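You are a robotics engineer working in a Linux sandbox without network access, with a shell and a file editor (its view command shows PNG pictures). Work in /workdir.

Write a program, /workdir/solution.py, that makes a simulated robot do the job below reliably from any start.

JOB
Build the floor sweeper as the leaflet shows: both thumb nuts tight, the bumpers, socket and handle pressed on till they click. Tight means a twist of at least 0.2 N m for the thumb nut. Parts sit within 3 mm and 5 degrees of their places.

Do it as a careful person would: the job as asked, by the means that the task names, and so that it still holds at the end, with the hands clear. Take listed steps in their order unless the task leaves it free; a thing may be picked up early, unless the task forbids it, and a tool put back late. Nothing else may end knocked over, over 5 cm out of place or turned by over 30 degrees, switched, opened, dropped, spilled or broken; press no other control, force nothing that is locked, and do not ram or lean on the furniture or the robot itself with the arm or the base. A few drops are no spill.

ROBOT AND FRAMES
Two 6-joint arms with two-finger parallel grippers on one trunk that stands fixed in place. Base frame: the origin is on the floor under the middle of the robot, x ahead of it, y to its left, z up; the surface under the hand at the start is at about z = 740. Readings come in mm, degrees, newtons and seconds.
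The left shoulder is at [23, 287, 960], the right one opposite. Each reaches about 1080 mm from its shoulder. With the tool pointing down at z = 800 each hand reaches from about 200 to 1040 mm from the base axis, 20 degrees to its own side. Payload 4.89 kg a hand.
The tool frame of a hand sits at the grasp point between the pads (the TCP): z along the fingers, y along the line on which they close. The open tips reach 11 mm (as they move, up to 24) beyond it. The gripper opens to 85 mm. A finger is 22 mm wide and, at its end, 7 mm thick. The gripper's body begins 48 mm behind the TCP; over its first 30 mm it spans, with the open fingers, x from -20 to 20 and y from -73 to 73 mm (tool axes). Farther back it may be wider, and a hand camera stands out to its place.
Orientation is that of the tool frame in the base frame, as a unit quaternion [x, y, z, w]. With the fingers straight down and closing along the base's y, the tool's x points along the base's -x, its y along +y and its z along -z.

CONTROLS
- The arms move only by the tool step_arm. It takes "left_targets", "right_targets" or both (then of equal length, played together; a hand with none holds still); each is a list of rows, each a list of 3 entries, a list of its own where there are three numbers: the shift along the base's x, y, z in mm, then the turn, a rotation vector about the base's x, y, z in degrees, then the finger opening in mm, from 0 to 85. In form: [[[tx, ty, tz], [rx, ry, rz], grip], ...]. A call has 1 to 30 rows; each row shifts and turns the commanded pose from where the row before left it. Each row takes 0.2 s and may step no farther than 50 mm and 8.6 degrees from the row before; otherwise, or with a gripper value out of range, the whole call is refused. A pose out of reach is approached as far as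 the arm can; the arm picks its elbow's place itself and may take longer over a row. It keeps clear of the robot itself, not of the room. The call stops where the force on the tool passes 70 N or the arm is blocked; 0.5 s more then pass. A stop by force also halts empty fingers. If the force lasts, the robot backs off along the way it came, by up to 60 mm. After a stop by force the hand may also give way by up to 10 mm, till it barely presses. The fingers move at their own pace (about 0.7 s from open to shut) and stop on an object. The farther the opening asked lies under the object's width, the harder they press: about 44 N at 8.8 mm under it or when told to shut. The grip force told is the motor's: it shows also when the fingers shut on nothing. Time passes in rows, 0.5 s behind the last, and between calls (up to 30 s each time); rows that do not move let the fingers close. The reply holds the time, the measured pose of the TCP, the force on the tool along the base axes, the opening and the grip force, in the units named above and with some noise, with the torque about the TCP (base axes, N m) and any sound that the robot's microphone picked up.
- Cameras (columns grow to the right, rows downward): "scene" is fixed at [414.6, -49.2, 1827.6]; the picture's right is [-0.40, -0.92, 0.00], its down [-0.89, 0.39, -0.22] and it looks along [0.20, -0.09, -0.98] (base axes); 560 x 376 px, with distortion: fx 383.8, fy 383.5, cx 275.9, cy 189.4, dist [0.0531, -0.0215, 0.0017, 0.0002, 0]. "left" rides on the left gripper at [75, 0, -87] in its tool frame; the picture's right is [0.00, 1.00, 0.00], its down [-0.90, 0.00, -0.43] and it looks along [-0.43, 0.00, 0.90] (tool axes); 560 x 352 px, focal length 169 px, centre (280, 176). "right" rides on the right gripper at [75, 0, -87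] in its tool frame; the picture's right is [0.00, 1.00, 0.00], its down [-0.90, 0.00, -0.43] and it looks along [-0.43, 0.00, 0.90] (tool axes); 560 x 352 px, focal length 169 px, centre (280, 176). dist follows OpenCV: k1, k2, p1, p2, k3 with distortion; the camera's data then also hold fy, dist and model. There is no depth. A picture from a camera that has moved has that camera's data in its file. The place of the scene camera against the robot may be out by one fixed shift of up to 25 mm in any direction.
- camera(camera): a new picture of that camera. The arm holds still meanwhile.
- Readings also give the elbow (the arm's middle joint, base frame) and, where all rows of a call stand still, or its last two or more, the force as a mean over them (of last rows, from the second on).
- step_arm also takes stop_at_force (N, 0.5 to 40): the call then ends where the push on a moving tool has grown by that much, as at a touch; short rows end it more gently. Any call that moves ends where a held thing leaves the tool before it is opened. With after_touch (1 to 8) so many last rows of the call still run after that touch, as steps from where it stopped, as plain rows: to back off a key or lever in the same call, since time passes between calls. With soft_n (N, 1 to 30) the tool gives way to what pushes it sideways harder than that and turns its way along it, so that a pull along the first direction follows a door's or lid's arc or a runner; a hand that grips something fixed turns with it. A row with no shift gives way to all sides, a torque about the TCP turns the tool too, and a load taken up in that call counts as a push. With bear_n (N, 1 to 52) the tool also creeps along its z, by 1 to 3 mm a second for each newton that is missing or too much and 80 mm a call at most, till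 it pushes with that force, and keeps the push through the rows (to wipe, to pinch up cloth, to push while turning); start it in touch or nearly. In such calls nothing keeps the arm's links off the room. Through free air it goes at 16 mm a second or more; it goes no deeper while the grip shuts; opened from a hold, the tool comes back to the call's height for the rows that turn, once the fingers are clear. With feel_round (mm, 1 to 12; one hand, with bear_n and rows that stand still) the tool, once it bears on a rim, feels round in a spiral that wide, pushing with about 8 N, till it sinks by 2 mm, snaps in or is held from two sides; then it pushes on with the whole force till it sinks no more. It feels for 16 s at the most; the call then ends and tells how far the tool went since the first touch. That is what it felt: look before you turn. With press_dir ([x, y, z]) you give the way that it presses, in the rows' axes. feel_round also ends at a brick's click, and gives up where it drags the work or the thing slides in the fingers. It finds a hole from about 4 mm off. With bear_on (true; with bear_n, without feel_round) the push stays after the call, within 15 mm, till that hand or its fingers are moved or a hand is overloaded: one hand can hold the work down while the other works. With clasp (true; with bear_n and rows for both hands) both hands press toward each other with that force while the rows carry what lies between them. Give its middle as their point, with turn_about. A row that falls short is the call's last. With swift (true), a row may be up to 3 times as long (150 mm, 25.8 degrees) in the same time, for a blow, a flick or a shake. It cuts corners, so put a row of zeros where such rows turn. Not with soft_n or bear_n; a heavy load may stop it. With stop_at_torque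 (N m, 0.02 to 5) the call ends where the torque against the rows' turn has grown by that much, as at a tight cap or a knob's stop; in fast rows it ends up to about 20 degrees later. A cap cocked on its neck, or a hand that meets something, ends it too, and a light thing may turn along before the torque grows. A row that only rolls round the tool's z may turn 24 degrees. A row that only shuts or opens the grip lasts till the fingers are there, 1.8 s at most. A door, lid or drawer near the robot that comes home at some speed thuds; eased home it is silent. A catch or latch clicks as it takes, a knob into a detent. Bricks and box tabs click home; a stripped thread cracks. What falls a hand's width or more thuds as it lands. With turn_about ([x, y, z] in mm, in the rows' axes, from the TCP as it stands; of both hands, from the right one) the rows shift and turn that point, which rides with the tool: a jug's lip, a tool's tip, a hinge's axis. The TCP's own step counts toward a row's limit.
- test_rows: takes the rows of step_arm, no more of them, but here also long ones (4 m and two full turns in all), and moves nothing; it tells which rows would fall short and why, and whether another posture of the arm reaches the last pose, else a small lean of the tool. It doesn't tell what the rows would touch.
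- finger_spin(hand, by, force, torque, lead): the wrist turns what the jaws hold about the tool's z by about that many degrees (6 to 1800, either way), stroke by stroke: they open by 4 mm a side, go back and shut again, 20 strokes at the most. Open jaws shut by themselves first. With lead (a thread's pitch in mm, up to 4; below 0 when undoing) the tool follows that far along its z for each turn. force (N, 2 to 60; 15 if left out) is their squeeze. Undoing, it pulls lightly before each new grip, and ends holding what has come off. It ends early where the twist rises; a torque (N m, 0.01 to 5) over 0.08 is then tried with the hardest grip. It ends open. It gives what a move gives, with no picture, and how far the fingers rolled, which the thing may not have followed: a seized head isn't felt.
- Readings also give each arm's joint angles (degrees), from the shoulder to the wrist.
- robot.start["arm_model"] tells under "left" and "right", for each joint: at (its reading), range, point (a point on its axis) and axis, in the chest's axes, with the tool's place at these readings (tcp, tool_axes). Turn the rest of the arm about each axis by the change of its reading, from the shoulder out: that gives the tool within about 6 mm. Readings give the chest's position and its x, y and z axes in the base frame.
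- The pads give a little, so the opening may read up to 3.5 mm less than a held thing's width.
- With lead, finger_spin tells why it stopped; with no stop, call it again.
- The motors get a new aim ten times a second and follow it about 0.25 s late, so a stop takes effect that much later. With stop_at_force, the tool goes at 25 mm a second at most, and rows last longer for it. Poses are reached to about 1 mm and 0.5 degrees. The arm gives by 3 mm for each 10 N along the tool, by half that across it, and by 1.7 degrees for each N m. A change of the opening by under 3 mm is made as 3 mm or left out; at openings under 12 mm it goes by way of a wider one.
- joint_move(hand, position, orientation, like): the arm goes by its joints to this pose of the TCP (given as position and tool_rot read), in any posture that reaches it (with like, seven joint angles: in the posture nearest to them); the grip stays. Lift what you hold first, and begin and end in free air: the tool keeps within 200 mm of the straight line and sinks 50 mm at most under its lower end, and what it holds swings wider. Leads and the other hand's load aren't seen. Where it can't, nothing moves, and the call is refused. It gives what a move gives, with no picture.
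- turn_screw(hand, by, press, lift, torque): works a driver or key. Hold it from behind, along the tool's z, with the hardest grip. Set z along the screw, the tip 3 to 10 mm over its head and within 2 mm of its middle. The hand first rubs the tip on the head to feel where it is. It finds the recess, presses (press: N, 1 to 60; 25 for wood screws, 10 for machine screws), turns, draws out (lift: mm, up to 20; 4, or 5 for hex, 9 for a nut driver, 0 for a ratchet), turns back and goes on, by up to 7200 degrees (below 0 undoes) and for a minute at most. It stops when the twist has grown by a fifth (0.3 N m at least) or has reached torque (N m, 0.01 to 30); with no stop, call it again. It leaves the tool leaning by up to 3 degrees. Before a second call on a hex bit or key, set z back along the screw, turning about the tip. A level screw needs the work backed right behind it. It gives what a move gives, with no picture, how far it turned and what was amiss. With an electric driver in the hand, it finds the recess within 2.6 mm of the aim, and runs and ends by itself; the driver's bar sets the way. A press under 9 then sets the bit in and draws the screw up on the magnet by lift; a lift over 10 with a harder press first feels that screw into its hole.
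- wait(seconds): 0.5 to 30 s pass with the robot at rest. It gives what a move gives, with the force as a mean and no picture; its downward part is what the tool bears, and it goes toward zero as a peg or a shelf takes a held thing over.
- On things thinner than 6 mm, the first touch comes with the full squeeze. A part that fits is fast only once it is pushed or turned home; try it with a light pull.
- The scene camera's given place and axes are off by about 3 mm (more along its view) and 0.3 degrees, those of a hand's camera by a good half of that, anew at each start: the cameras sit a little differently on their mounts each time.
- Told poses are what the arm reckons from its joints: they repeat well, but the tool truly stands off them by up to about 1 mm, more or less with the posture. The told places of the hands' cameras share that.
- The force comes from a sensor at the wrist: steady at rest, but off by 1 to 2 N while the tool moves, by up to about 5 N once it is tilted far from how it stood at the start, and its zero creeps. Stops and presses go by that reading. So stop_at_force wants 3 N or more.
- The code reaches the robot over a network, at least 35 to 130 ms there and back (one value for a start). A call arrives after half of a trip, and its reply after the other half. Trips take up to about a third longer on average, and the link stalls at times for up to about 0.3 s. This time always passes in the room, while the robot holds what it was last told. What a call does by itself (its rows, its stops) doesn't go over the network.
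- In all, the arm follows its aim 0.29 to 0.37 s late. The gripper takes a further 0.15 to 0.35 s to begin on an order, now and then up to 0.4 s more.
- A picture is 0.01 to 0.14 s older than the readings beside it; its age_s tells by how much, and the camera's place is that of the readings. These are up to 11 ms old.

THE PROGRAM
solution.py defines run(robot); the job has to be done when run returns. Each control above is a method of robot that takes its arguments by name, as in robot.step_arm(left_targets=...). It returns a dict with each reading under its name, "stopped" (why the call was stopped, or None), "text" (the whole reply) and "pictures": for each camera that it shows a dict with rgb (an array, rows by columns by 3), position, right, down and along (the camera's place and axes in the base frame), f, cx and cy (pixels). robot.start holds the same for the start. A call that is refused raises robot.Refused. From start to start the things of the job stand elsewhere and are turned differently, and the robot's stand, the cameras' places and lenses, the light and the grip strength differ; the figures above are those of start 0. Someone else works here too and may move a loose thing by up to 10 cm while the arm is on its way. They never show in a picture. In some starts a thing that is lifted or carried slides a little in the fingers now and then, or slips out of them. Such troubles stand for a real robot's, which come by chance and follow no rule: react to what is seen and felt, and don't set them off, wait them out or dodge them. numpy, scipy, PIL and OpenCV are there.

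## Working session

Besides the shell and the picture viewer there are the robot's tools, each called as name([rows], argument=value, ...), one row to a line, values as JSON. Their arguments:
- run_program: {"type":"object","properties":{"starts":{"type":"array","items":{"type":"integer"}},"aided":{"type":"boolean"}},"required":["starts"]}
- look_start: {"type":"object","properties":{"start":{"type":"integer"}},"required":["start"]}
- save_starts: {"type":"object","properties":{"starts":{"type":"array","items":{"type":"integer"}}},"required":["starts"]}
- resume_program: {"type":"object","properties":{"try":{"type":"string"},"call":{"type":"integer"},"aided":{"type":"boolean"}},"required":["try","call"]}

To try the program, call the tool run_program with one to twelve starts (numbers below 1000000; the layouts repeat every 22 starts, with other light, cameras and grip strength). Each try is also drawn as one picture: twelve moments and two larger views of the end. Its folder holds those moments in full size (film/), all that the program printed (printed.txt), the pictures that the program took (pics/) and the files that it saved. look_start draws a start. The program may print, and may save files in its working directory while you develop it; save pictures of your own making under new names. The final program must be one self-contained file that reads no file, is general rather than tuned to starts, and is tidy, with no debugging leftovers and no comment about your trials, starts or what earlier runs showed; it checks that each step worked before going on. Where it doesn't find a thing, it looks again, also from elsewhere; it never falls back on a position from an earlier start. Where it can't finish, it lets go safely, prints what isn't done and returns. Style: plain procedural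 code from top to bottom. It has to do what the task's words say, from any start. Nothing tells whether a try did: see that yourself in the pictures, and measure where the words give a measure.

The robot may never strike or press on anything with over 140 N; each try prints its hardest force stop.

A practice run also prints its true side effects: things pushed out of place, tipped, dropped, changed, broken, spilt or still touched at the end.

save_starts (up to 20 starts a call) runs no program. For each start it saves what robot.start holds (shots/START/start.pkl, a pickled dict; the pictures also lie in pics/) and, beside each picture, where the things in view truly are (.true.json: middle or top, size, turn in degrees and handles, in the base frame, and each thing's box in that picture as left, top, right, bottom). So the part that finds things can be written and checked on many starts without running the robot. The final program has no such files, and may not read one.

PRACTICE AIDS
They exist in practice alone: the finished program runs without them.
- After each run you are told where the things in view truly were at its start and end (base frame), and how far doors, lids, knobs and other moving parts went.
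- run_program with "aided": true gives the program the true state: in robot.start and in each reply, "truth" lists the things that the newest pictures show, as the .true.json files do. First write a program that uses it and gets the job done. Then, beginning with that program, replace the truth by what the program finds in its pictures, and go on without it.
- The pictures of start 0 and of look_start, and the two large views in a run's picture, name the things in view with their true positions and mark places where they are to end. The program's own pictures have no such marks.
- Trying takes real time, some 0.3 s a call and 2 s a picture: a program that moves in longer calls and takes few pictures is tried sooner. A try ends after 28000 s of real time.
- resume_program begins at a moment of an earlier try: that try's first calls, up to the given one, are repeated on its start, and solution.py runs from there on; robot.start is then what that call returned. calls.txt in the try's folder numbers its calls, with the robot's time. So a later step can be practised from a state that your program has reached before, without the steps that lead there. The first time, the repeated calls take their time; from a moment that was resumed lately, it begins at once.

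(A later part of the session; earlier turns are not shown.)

run_program(starts=[222,224,228,232,233,234,235,236,237,238,239,240], aided=true)

```text
start 222: the program ran to its end; ended at 1696 s after 656 calls; force stops 1, the hardest at 78 N; side effects: none; picture: runs/025_start222/film.png
truly, at the start (base frame, mm): sweeper chassis middle [645.0, -90.0, 768.0], turned -90.0 degrees; brush roller middle [512.0, -186.0, 758.0], turned -104.0 degrees; drive wheel middle [587.0, -293.0, 766.0], turned 128.0 degrees; drive wheel middle [767.0, -406.0, 766.0], turned 105.0 degrees; drive wheel middle [856.0, -389.0, 754.0], turned -148.0 degrees; drive wheel middle [673.0, -453.0, 754.0], turned -99.0 degrees; brush comb middle [645.0, -345.0, 761.0], turned -90.0 degrees; dust pan middle [747.0, 217.0, 756.0], turned -89.0 degrees; brush comb middle [692.0, -345.0, 761.0], turned -90.0 degrees; dust pan middle [820.0, 214.0, 756.0], turned -94.0 degrees; sweeper cover middle [559.0, 242.0, 757.0], turned 79.0 degrees; thumb nut middle [680.0, 87.0, 747.0], turned -133.0 degrees; corner bumper middle [834.0, -137.0, 747.0], turned 101.0 degrees; thumb nut middle [750.0, 93.0, 747.0], turned 74.0 degrees; corner bumper middle [767.0, -225.0, 751.0], turned -160.0 degrees; handle socket middle [913.0, 186.0, 752.0], turned -168.0 degrees
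truly, at the end (base frame, mm): sweeper chassis middle [647.0, -93.0, 768.0], turned -90.0 degrees; sweeper cover middle [648.0, -93.0, 783.0], turned 90.0 degrees; thumb nut middle [647.0, -7.0, 790.0], turned -136.0 degrees; corner bumper middle [583.0, 23.0, 757.0], turned -173.0 degrees; thumb nut middle [647.0, -178.0, 790.0], turned 4.0 degrees; corner bumper middle [583.0, -209.0, 757.0], turned 47.0 degrees; handle socket middle [648.0, -93.0, 806.0], turned 26.0 degrees; telescopic handle middle [648.0, -93.0, 912.0], turned -71.0 degrees; lane divider middle [635.0, -566.0, 773.0], turned -90.0 degrees; lane divider middle [635.0, -612.0, 773.0], turned -90.0 degrees; lane divider middle [635.0, -658.0, 773.0], turned -90.0 degrees; lane divider middle [635.0, -704.0, 773.0], turned -90.0 degrees
roller: the roller is no longer in the fingers
wheel: a move was stopped: stopped in row 9 (right hand): the force on the tool passed its limit at 78 N (the readings are from after the stop); the commanded pose is now the measured one
The sweeper is built.
calls 656 clock 1695.8 real 2288 cpu 110

start 224: the program ran to its end; ended at 1678 s after 657 calls; force stops 0; side effects: none; picture: runs/025_start224/film.png
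truly, at the start (base frame, mm): sweeper chassis middle [572.0, 118.0, 768.0], turned 14.0 degrees; brush roller middle [635.0, -145.0, 769.0], turned -90.0 degrees; drive wheel middle [843.0, -40.0, 759.0], turned -173.0 degrees; drive wheel middle [540.0, -123.0, 754.0], turned 61.0 degrees; drive wheel middle [914.0, -115.0, 754.0], turned -108.0 degrees; drive wheel middle [850.0, -261.0, 754.0], turned -161.0 degrees; brush comb middle [695.0, -145.0, 761.0], turned -90.0 degrees; dust pan middle [759.0, 411.0, 756.0], turned 148.0 degrees; brush comb middle [742.0, -145.0, 761.0], turned -90.0 degrees; dust pan middle [920.0, 415.0, 756.0], turned -100.0 degrees; sweeper cover middle [577.0, 357.0, 757.0], turned 107.0 degrees; thumb nut middle [840.0, 162.0, 755.0], turned -90.0 degrees; corner bumper middle [747.0, 212.0, 747.0], turned -93.0 degrees; thumb nut middle [762.0, 307.0, 747.0], turned 128.0 degrees; corner bumper middle [763.0, -283.0, 747.0], turned 158.0 degrees; handle socket middle [891.0, 68.0, 752.0], turned -76.0 degrees
truly, at the end (base frame, mm): sweeper chassis middle [572.0, 119.0, 768.0], turned 14.0 degrees; sweeper cover middle [573.0, 118.0, 783.0], turned 14.0 degrees; thumb nut middle [655.0, 140.0, 790.0], turned -115.0 degrees; corner bumper middle [700.0, 85.0, 757.0], turned -73.0 degrees; thumb nut middle [489.0, 98.0, 790.0], turned 35.0 degrees; corner bumper middle [475.0, 29.0, 757.0], turned 172.0 degrees; handle socket middle [573.0, 118.0, 806.0], turned -96.0 degrees; telescopic handle middle [573.0, 118.0, 912.0], turned -73.0 degrees; lane divider middle [685.0, -458.0, 773.0], turned -90.0 degrees
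nut: the fingers did not shut on the nut as planned
socket: the socket has to be taken anew
The sweeper is built.
calls 657 clock 1677.8 real 2194 cpu 112

start 228: the program ran to its end; ended at 1696 s after 661 calls; force stops 0; side effects: none; picture: runs/025_start228/film.png
truly, at the start (base frame, mm): sweeper chassis middle [606.0, -20.0, 768.0], turned 179.0 degrees; brush roller middle [642.0, -185.0, 758.0], turned -154.0 degrees; drive wheel middle [736.0, -200.0, 769.0], turned -66.0 degrees; drive wheel middle [543.0, -280.0, 757.0], turned 21.0 degrees; drive wheel middle [1011.0, -239.0, 755.0], turned -71.0 degrees; drive wheel middle [959.0, -326.0, 754.0], turned -86.0 degrees; brush comb middle [661.0, -294.0, 761.0], turned -66.0 degrees; dust pan middle [825.0, 233.0, 756.0], turned -79.0 degrees; brush comb middle [704.0, -275.0, 761.0], turned -66.0 degrees; dust pan middle [951.0, 362.0, 756.0], turned 140.0 degrees; sweeper cover middle [618.0, 229.0, 757.0], turned 43.0 degrees; thumb nut middle [908.0, 149.0, 752.0], turned 61.0 degrees; corner bumper middle [948.0, 256.0, 747.0], turned -14.0 degrees; thumb nut middle [783.0, 129.0, 747.0], turned 175.0 degrees; corner bumper middle [816.0, -45.0, 747.0], turned -36.0 degrees; handle socket middle [809.0, 54.0, 752.0], turned -155.0 degrees
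truly, at the end (base frame, mm): sweeper chassis middle [602.0, -17.0, 768.0], turned -180.0 degrees; sweeper cover middle [603.0, -17.0, 783.0], turned -180.0 degrees; thumb nut middle [516.0, -18.0, 790.0], turned -113.0 degrees; corner bumper middle [485.0, 46.0, 757.0], turned -15.0 degrees; thumb nut middle [687.0, -17.0, 790.0], turned 140.0 degrees; corner bumper middle [717.0, 47.0, 757.0], turned -45.0 degrees; handle socket middle [603.0, -17.0, 806.0], turned 129.0 degrees; telescopic handle middle [603.0, -17.0, 912.0], turned -42.0 degrees
wheel: the wheel had to be drawn into the open first
cover: the cover is no longer in the fingers
The sweeper is built.
calls 661 clock 1695.6 real 2354 cpu 122

start 232: the program ran to its end; ended at 3060 s after 1266 calls; force stops 0; side effects: none; picture: runs/025_start232/film.png
truly, at the start (base frame, mm): sweeper chassis middle [529.0, -28.0, 768.0], turned -3.0 degrees; brush roller middle [414.0, -397.0, 758.0], turned -115.0 degrees; drive wheel middle [412.0, -265.0, 754.0], turned 0.0 degrees; drive wheel middle [734.0, -483.0, 754.0], turned -102.0 degrees; drive wheel middle [652.0, -396.0, 766.0], turned 125.0 degrees; drive wheel middle [692.0, -454.0, 754.0], turned 147.0 degrees; brush comb middle [548.0, -334.0, 761.0], turned -87.0 degrees; dust pan middle [741.0, 205.0, 756.0], turned -88.0 degrees; brush comb middle [595.0, -332.0, 761.0], turned -87.0 degrees; dust pan middle [892.0, 242.0, 756.0], turned -153.0 degrees; sweeper cover middle [495.0, 184.0, 757.0], turned 178.0 degrees; thumb nut middle [620.0, -184.0, 747.0], turned -131.0 degrees; corner bumper middle [713.0, -178.0, 747.0], turned 120.0 degrees; thumb nut middle [723.0, 32.0, 747.0], turned -60.0 degrees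; corner bumper middle [778.0, -7.0, 755.0], turned 92.0 degrees; handle socket middle [947.0, -356.0, 752.0], turned -143.0 degrees
truly, at the end (base frame, mm): sweeper chassis middle [529.0, -28.0, 768.0], turned -3.0 degrees; brush roller middle [530.0, -28.0, 759.0], turned 177.0 degrees; drive wheel middle [443.0, -63.0, 759.0], turned 176.0 degrees; drive wheel middle [769.0, -539.0, 762.0], turned 2.0 degrees; drive wheel middle [611.0, -73.0, 759.0], turned 177.0 degrees; drive wheel middle [616.0, 7.0, 759.0], turned 176.0 degrees; brush comb middle [548.0, -334.0, 761.0], turned -87.0 degrees; dust pan middle [741.0, 205.0, 756.0], turned -88.0 degrees; brush comb middle [595.0, -332.0, 761.0], turned -87.0 degrees; dust pan middle [892.0, 242.0, 756.0], turned -153.0 degrees; sweeper cover middle [495.0, 184.0, 757.0], turned 178.0 degrees; thumb nut middle [620.0, -184.0, 747.0], turned -131.0 degrees; corner bumper middle [713.0, -178.0, 747.0], turned 120.0 degrees; thumb nut middle [723.0, 32.0, 747.0], turned -60.0 degrees; corner bumper middle [778.0, -7.0, 755.0], turned 92.0 degrees; handle socket middle [947.0, -356.0, 752.0], turned -143.0 degrees
wheel: a move was stopped: stopped in row 5 (right hand): the held thing left the tool; the commanded pose is now the measured one
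wheel: the wheel is no longer in the fingers
wheel: no wheel was found
wheel: no wheel was found
wheel: no wheel was found
wheel: no wheel was found
wheel: no wheel was found
wheel: no wheel was found
wheel: no wheel was found
wheel: no wheel was found
Not built in: wheel, comb, comb, pan, pan, cover, nut, nut, bumper, bumper, socket, handle.
calls 1266 clock 3060.4 real 2531 cpu 302

start 233: the program ran to its end; ended at 1745 s after 676 calls; force stops 0; side effects: none; picture: runs/025_start233/film.png
truly, at the start (base frame, mm): sweeper chassis middle [552.0, 65.0, 768.0], turned 70.0 degrees; brush roller middle [487.0, -174.0, 764.0], turned 12.0 degrees; drive wheel middle [836.0, -207.0, 754.0], turned 13.0 degrees; drive wheel middle [694.0, -336.0, 754.0], turned 70.0 degrees; drive wheel middle [852.0, -316.0, 754.0], turned 23.0 degrees; drive wheel middle [753.0, -81.0, 754.0], turned -124.0 degrees; brush comb middle [595.0, -195.0, 761.0], turned -90.0 degrees; dust pan middle [694.0, 349.0, 756.0], turned 98.0 degrees; brush comb middle [642.0, -195.0, 761.0], turned -90.0 degrees; dust pan middle [779.0, 328.0, 756.0], turned -97.0 degrees; sweeper cover middle [518.0, 353.0, 757.0], turned -48.0 degrees; thumb nut middle [698.0, 243.0, 747.0], turned 63.0 degrees; corner bumper middle [788.0, 202.0, 747.0], turned 74.0 degrees; thumb nut middle [737.0, 19.0, 755.0], turned -90.0 degrees; corner bumper middle [790.0, -42.0, 747.0], turned 0.0 degrees; handle socket middle [699.0, -70.0, 752.0], turned 179.0 degrees
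truly, at the end (base frame, mm): sweeper chassis middle [553.0, 65.0, 768.0], turned 70.0 degrees; sweeper cover middle [555.0, 65.0, 783.0], turned -110.0 degrees; thumb nut middle [582.0, 146.0, 790.0], turned 14.0 degrees; corner bumper middle [653.0, 153.0, 757.0], turned 148.0 degrees; thumb nut middle [525.0, -15.0, 790.0], turned -136.0 degrees; corner bumper middle [575.0, -66.0, 757.0], turned 49.0 degrees; handle socket middle [555.0, 65.0, 806.0], turned -55.0 degrees; telescopic handle middle [555.0, 65.0, 912.0], turned -60.0 degrees; lane divider middle [585.0, -554.0, 773.0], turned -90.0 degrees; lane divider middle [585.0, -508.0, 773.0], turned -90.0 degrees; lane divider middle [585.0, -462.0, 773.0], turned -90.0 degrees; lane divider middle [585.0, -416.0, 773.0], turned -90.0 degrees; divider holder middle [635.0, -485.0, 752.0], turned -90.0 degrees; dishcloth middle [594.0, 761.0, 759.0], its own corners [[551.0, 793.0, 741.0], [542.0, 695.0, 741.0], [687.0, 679.0, 741.0], [680.0, 877.0, 743.0]], 29% lying open; display base middle [605.0, -740.0, 753.0], turned -90.0 degrees; display header middle [740.0, -485.0, 810.0], turned -90.0 degrees
The sweeper is built.
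calls 676 clock 1745.3 real 2363 cpu 105

start 234: the program ran to its end; ended at 1671 s after 641 calls; force stops 0; side effects: none; picture: runs/025_start234/film.png
truly, at the start (base frame, mm): sweeper chassis middle [517.0, 93.0, 768.0], turned 94.0 degrees; brush roller middle [535.0, -195.0, 769.0], turned -90.0 degrees; drive wheel middle [434.0, -236.0, 754.0], turned -14.0 degrees; drive wheel middle [774.0, -304.0, 754.0], turned -101.0 degrees; drive wheel middle [841.0, -265.0, 754.0], turned -130.0 degrees; drive wheel middle [554.0, -294.0, 758.0], turned 74.0 degrees; brush comb middle [595.0, -195.0, 761.0], turned -90.0 degrees; dust pan middle [728.0, 331.0, 756.0], turned 90.0 degrees; brush comb middle [642.0, -195.0, 761.0], turned -90.0 degrees; dust pan middle [833.0, 407.0, 756.0], turned -39.0 degrees; sweeper cover middle [562.0, 334.0, 757.0], turned -9.0 degrees; thumb nut middle [669.0, 155.0, 747.0], turned 28.0 degrees; corner bumper middle [784.0, 141.0, 753.0], turned -42.0 degrees; thumb nut middle [669.0, 67.0, 747.0], turned -74.0 degrees; corner bumper middle [728.0, -59.0, 753.0], turned -165.0 degrees; handle socket middle [771.0, 223.0, 752.0], turned -158.0 degrees
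truly, at the end (base frame, mm): sweeper chassis middle [516.0, 93.0, 768.0], turned 95.0 degrees; sweeper cover middle [517.0, 93.0, 783.0], turned -85.0 degrees; thumb nut middle [508.0, 178.0, 790.0], turned 47.0 degrees; corner bumper middle [569.0, 215.0, 757.0], turned -122.0 degrees; thumb nut middle [524.0, 8.0, 790.0], turned -101.0 degrees; corner bumper middle [591.0, -16.0, 757.0], turned 109.0 degrees; handle socket middle [517.0, 93.0, 806.0], turned 70.0 degrees; telescopic handle middle [517.0, 93.0, 912.0], turned -62.0 degrees; lane divider middle [585.0, -554.0, 773.0], turned -90.0 degrees; lane divider middle [585.0, -508.0, 773.0], turned -90.0 degrees; lane divider middle [585.0, -462.0, 773.0], turned -90.0 degrees; lane divider middle [585.0, -416.0, 773.0], turned -90.0 degrees; divider holder middle [635.0, -485.0, 752.0], turned -90.0 degrees; dishcloth middle [594.0, 761.0, 759.0], its own corners [[551.0, 793.0, 741.0], [542.0, 695.0, 741.0], [687.0, 679.0, 741.0], [680.0, 877.0, 743.0]], 29% lying open; display base middle [605.0, -740.0, 753.0], turned -90.0 degrees; display header middle [740.0, -485.0, 810.0], turned -90.0 degrees
The sweeper is built.
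calls 641 clock 1670.5 real 2252 cpu 102

start 235: the program ran to its end; ended at 1663 s after 660 calls; force stops 0; side effects: none; picture: runs/025_start235/film.png
truly, at the start (base frame, mm): sweeper chassis middle [695.0, 10.0, 768.0], turned -90.0 degrees; brush roller middle [527.0, -251.0, 758.0], turned 172.0 degrees; drive wheel middle [837.0, -365.0, 754.0], turned -176.0 degrees; drive wheel middle [930.0, -322.0, 754.0], turned 116.0 degrees; drive wheel middle [844.0, -169.0, 769.0], turned -85.0 degrees; drive wheel middle [923.0, -261.0, 754.0], turned 32.0 degrees; brush comb middle [682.0, -238.0, 761.0], turned -85.0 degrees; dust pan middle [512.0, 86.0, 756.0], turned -75.0 degrees; brush comb middle [729.0, -234.0, 761.0], turned -85.0 degrees; dust pan middle [930.0, 305.0, 756.0], turned -34.0 degrees; sweeper cover middle [715.0, 307.0, 757.0], turned 6.0 degrees; thumb nut middle [855.0, 155.0, 751.0], turned 11.0 degrees; corner bumper middle [535.0, -15.0, 747.0], turned 177.0 degrees; thumb nut middle [871.0, 1.0, 755.0], turned 160.0 degrees; corner bumper middle [865.0, 94.0, 755.0], turned 1.0 degrees; handle socket middle [728.0, 178.0, 752.0], turned 49.0 degrees
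truly, at the end (base frame, mm): sweeper chassis middle [695.0, 11.0, 768.0], turned -90.0 degrees; sweeper cover middle [697.0, 11.0, 783.0], turned -90.0 degrees; thumb nut middle [696.0, 97.0, 790.0], turned -110.0 degrees; corner bumper middle [631.0, -105.0, 757.0], turned -124.0 degrees; thumb nut middle [695.0, -74.0, 790.0], turned 130.0 degrees; corner bumper middle [632.0, 127.0, 757.0], turned -93.0 degrees; handle socket middle [697.0, 11.0, 806.0], turned 144.0 degrees; telescopic handle middle [697.0, 11.0, 912.0], turned -55.0 degrees; lane divider middle [685.0, -558.0, 773.0], turned -90.0 degrees; lane divider middle [685.0, -604.0, 773.0], turned -90.0 degrees; lane divider middle [685.0, -512.0, 773.0], turned -90.0 degrees; lane divider middle [685.0, -466.0, 773.0], turned -90.0 degrees
The sweeper is built.
calls 660 clock 1663.0 real 2175 cpu 105

start 236: the program ran to its end; ended at 1688 s after 644 calls; force stops 0; side effects: none; picture: runs/025_start236/film.png
truly, at the start (base frame, mm): sweeper chassis middle [650.0, 67.0, 768.0], turned -90.0 degrees; brush roller middle [557.0, -260.0, 766.0], turned 70.0 degrees; drive wheel middle [742.0, -86.0, 754.0], turned 3.0 degrees; drive wheel middle [515.0, -81.0, 754.0], turned -143.0 degrees; drive wheel middle [834.0, -315.0, 754.0], turned 177.0 degrees; drive wheel middle [872.0, -284.0, 754.0], turned -81.0 degrees; brush comb middle [645.0, -195.0, 761.0], turned -90.0 degrees; dust pan middle [764.0, 359.0, 756.0], turned -91.0 degrees; brush comb middle [692.0, -195.0, 761.0], turned -90.0 degrees; dust pan middle [833.0, 353.0, 756.0], turned -94.0 degrees; sweeper cover middle [577.0, 388.0, 757.0], turned -118.0 degrees; thumb nut middle [529.0, -2.0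, 747.0], turned 108.0 degrees; corner bumper middle [836.0, 56.0, 747.0], turned 1.0 degrees; thumb nut middle [740.0, -344.0, 747.0], turned -131.0 degrees; corner bumper middle [827.0, -27.0, 751.0], turned -68.0 degrees; handle socket middle [739.0, 12.0, 752.0], turned -177.0 degrees
truly, at the end (base frame, mm): sweeper chassis middle [650.0, 64.0, 768.0], turned -91.0 degrees; sweeper cover middle [652.0, 64.0, 783.0], turned -91.0 degrees; thumb nut middle [649.0, -21.0, 790.0], turned 58.0 degrees; corner bumper middle [588.0, 181.0, 757.0], turned -80.0 degrees; thumb nut middle [651.0, 150.0, 790.0], turned -136.0 degrees; corner bumper middle [585.0, -51.0, 757.0], turned -12.0 degrees; handle socket middle [652.0, 64.0, 806.0], turned -153.0 degrees; telescopic handle middle [652.0, 64.0, 912.0], turned -73.0 degrees; lane divider middle [635.0, -554.0, 773.0], turned -90.0 degrees; lane divider middle [635.0, -508.0, 773.0], turned -90.0 degrees; lane divider middle [635.0, -462.0, 773.0], turned -90.0 degrees; lane divider middle [635.0, -416.0, 773.0], turned -90.0 degrees
The sweeper is built.
calls 644 clock 1688.2 real 2416 cpu 109

start 237: the program ran to its end; ended at 1688 s after 670 calls; force stops 0; side effects: none; picture: runs/025_start237/film.png
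truly, at the start (base frame, mm): sweeper chassis middle [641.0, -55.0, 768.0], turned -90.0 degrees; brush roller middle [507.0, -331.0, 763.0], turned 35.0 degrees; drive wheel middle [881.0, -363.0, 754.0], turned 74.0 degrees; drive wheel middle [820.0, -463.0, 754.0], turned -147.0 degrees; drive wheel middle [536.0, -60.0, 754.0], turned 146.0 degrees; drive wheel middle [775.0, -295.0, 766.0], turned 30.0 degrees; brush comb middle [636.0, -310.0, 761.0], turned -85.0 degrees; dust pan middle [756.0, 237.0, 756.0], turned -97.0 degrees; brush comb middle [683.0, -306.0, 761.0], turned -85.0 degrees; dust pan middle [822.0, 232.0, 756.0], turned -88.0 degrees; sweeper cover middle [579.0, 291.0, 757.0], turned -123.0 degrees; thumb nut middle [774.0, 42.0, 755.0], turned -77.0 degrees; corner bumper middle [895.0, 259.0, 747.0], turned 44.0 degrees; thumb nut middle [468.0, -202.0, 747.0], turned -118.0 degrees; corner bumper middle [788.0, -116.0, 755.0], turned -94.0 degrees; handle socket middle [513.0, 83.0, 752.0], turned 78.0 degrees
truly, at the end (base frame, mm): sweeper chassis middle [642.0, -56.0, 768.0], turned -90.0 degrees; sweeper cover middle [644.0, -57.0, 783.0], turned -90.0 degrees; thumb nut middle [641.0, 29.0, 790.0], turned -120.0 degrees; corner bumper middle [577.0, 59.0, 757.0], turned -41.0 degrees; thumb nut middle [643.0, -142.0, 790.0], turned -135.0 degrees; corner bumper middle [579.0, -173.0, 757.0], turned -10.0 degrees; handle socket middle [644.0, -57.0, 806.0], turned 142.0 degrees; telescopic handle middle [644.0, -56.0, 912.0], turned -62.0 degrees; lane divider middle [635.0, -562.0, 773.0], turned -90.0 degrees; lane divider middle [635.0, -516.0, 773.0], turned -90.0 degrees; lane divider middle [635.0, -608.0, 773.0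], turned -90.0 degrees; lane divider middle [635.0, -654.0, 773.0], turned -90.0 degrees; divider holder middle [685.0, -585.0, 752.0], turned -90.0 degrees
comb: the comb is no longer in the fingers
The sweeper is built.
calls 670 clock 1688.3 real 2351 cpu 107

start 238: the program ran to its end; ended at 1598 s after 629 calls; force stops 0; side effects: none; picture: runs/025_start238/film.png
truly, at the start (base frame, mm): sweeper chassis middle [586.0, 54.0, 768.0], turned -175.0 degrees; brush roller middle [545.0, -161.0, 758.0], turned 82.0 degrees; drive wheel middle [609.0, -325.0, 754.0], turned 35.0 degrees; drive wheel middle [952.0, -312.0, 754.0], turned 27.0 degrees; drive wheel middle [653.0, -174.0, 766.0], turned -175.0 degrees; drive wheel middle [745.0, -340.0, 754.0], turned 53.0 degrees; brush comb middle [695.0, -201.0, 761.0], turned -90.0 degrees; dust pan middle [801.0, 311.0, 756.0], turned -73.0 degrees; brush comb middle [742.0, -201.0, 761.0], turned -90.0 degrees; dust pan middle [876.0, 366.0, 756.0], turned 91.0 degrees; sweeper cover middle [611.0, 299.0, 757.0], turned 28.0 degrees; thumb nut middle [951.0, 325.0, 747.0], turned -136.0 degrees; corner bumper middle [820.0, 165.0, 755.0], turned -180.0 degrees; thumb nut middle [830.0, 13.0, 755.0], turned -73.0 degrees; corner bumper middle [752.0, 43.0, 747.0], turned -142.0 degrees; handle socket middle [887.0, 197.0, 752.0], turned -179.0 degrees
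truly, at the end (base frame, mm): sweeper chassis middle [588.0, 55.0, 768.0], turned -175.0 degrees; sweeper cover middle [589.0, 55.0, 783.0], turned 5.0 degrees; thumb nut middle [503.0, 47.0, 790.0], turned 142.0 degrees; corner bumper middle [466.0, 108.0, 757.0], turned -126.0 degrees; thumb nut middle [673.0, 63.0, 790.0], turned -45.0 degrees; corner bumper middle [697.0, 130.0, 757.0], turned -116.0 degrees; handle socket middle [589.0, 55.0, 806.0], turned 62.0 degrees; telescopic handle middle [589.0, 55.0, 912.0], turned -63.0 degrees; lane divider middle [685.0, -554.0, 773.0], turned -90.0 degrees; lane divider middle [685.0, -508.0, 773.0], turned -90.0 degrees; lane divider middle [685.0, -462.0, 773.0], turned -90.0 degrees
The sweeper is built.
calls 629 clock 1597.5 real 2350 cpu 98

start 239: the program ran to its end; ended at 1547 s after 628 calls; force stops 0; side effects: none; picture: runs/025_start239/film.png
truly, at the start (base frame, mm): sweeper chassis middle [645.0, 60.0, 768.0], turned -90.0 degrees; brush roller middle [450.0, -146.0, 763.0], turned 142.0 degrees; drive wheel middle [771.0, -296.0, 758.0], turned 154.0 degrees; drive wheel middle [517.0, -49.0, 754.0], turned -31.0 degrees; drive wheel middle [743.0, -157.0, 769.0], turned -97.0 degrees; drive wheel middle [671.0, -251.0, 766.0], turned -155.0 degrees; brush comb middle [571.0, -193.0, 761.0], turned -97.0 degrees; dust pan middle [772.0, 342.0, 756.0], turned -71.0 degrees; brush comb middle [618.0, -198.0, 761.0], turned -97.0 degrees; dust pan middle [878.0, 352.0, 756.0], turned 108.0 degrees; sweeper cover middle [596.0, 316.0, 757.0], turned 24.0 degrees; thumb nut middle [764.0, 219.0, 747.0], turned -77.0 degrees; corner bumper middle [823.0, 107.0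, 755.0], turned -104.0 degrees; thumb nut middle [818.0, 28.0, 755.0], turned 46.0 degrees; corner bumper middle [509.0, 106.0, 747.0], turned -33.0 degrees; handle socket middle [747.0, 19.0, 752.0], turned 91.0 degrees
truly, at the end (base frame, mm): sweeper chassis middle [647.0, 60.0, 768.0], turned -90.0 degrees; sweeper cover middle [648.0, 60.0, 783.0], turned 90.0 degrees; thumb nut middle [646.0, 145.0, 790.0], turned -130.0 degrees; corner bumper middle [584.0, -57.0, 757.0], turned 177.0 degrees; thumb nut middle [647.0, -26.0, 790.0], turned 49.0 degrees; corner bumper middle [582.0, 175.0, 757.0], turned -107.0 degrees; handle socket middle [648.0, 60.0, 806.0], turned 163.0 degrees; telescopic handle middle [648.0, 60.0, 912.0], turned -81.0 degrees; lane divider middle [635.0, -554.0, 773.0], turned -90.0 degrees; lane divider middle [635.0, -508.0, 773.0], turned -90.0 degrees; lane divider middle [635.0, -462.0, 773.0], turned -90.0 degrees; lane divider middle [635.0, -416.0, 773.0], turned -90.0 degrees
The sweeper is built.
calls 628 clock 1547.4 real 2282 cpu 98

start 240: the program ran to its end; ended at 1554 s after 631 calls; force stops 0; side effects: none; picture: runs/025_start240/film.png
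truly, at the start (base frame, mm): sweeper chassis middle [483.0, 83.0, 768.0], turned 49.0 degrees; brush roller middle [509.0, -244.0, 758.0], turned -64.0 degrees; drive wheel middle [858.0, -322.0, 754.0], turned 158.0 degrees; drive wheel middle [738.0, -269.0, 766.0], turned -37.0 degrees; drive wheel middle [920.0, -256.0, 754.0], turned 62.0 degrees; drive wheel middle [645.0, -304.0, 754.0], turned -151.0 degrees; brush comb middle [645.0, -195.0, 761.0], turned -90.0 degrees; dust pan middle [692.0, 317.0, 756.0], turned -81.0 degrees; brush comb middle [692.0, -195.0, 761.0], turned -90.0 degrees; dust pan middle [896.0, 378.0, 756.0], turned -95.0 degrees; sweeper cover middle [524.0, 368.0, 757.0], turned 75.0 degrees; thumb nut middle [659.0, 111.0, 747.0], turned 93.0 degrees; corner bumper middle [835.0, 187.0, 747.0], turned 94.0 degrees; thumb nut middle [751.0, 32.0, 752.0], turned -114.0 degrees; corner bumper middle [508.0, -111.0, 747.0], turned 26.0 degrees; handle socket middle [881.0, -187.0, 752.0], turned -160.0 degrees
truly, at the end (base frame, mm): sweeper chassis middle [483.0, 78.0, 768.0], turned 49.0 degrees; sweeper cover middle [484.0, 78.0, 783.0], turned 49.0 degrees; thumb nut middle [539.0, 143.0, 790.0], turned 66.0 degrees; corner bumper middle [607.0, 124.0, 757.0], turned 150.0 degrees; thumb nut middle [426.0, 14.0, 790.0], turned 178.0 degrees; corner bumper middle [454.0, -51.0, 757.0], turned 56.0 degrees; handle socket middle [484.0, 78.0, 806.0], turned -127.0 degrees; telescopic handle middle [484.0, 78.0, 912.0], turned -51.0 degrees; lane divider middle [635.0, -554.0, 773.0], turned -90.0 degrees; lane divider middle [635.0, -508.0, 773.0], turned -90.0 degrees; lane divider middle [635.0, -462.0, 773.0], turned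 -90.0 degrees; lane divider middle [635.0, -416.0, 773.0], turned -90.0 degrees
The sweeper is built.
calls 631 clock 1554.4 real 2145 cpu 100
```

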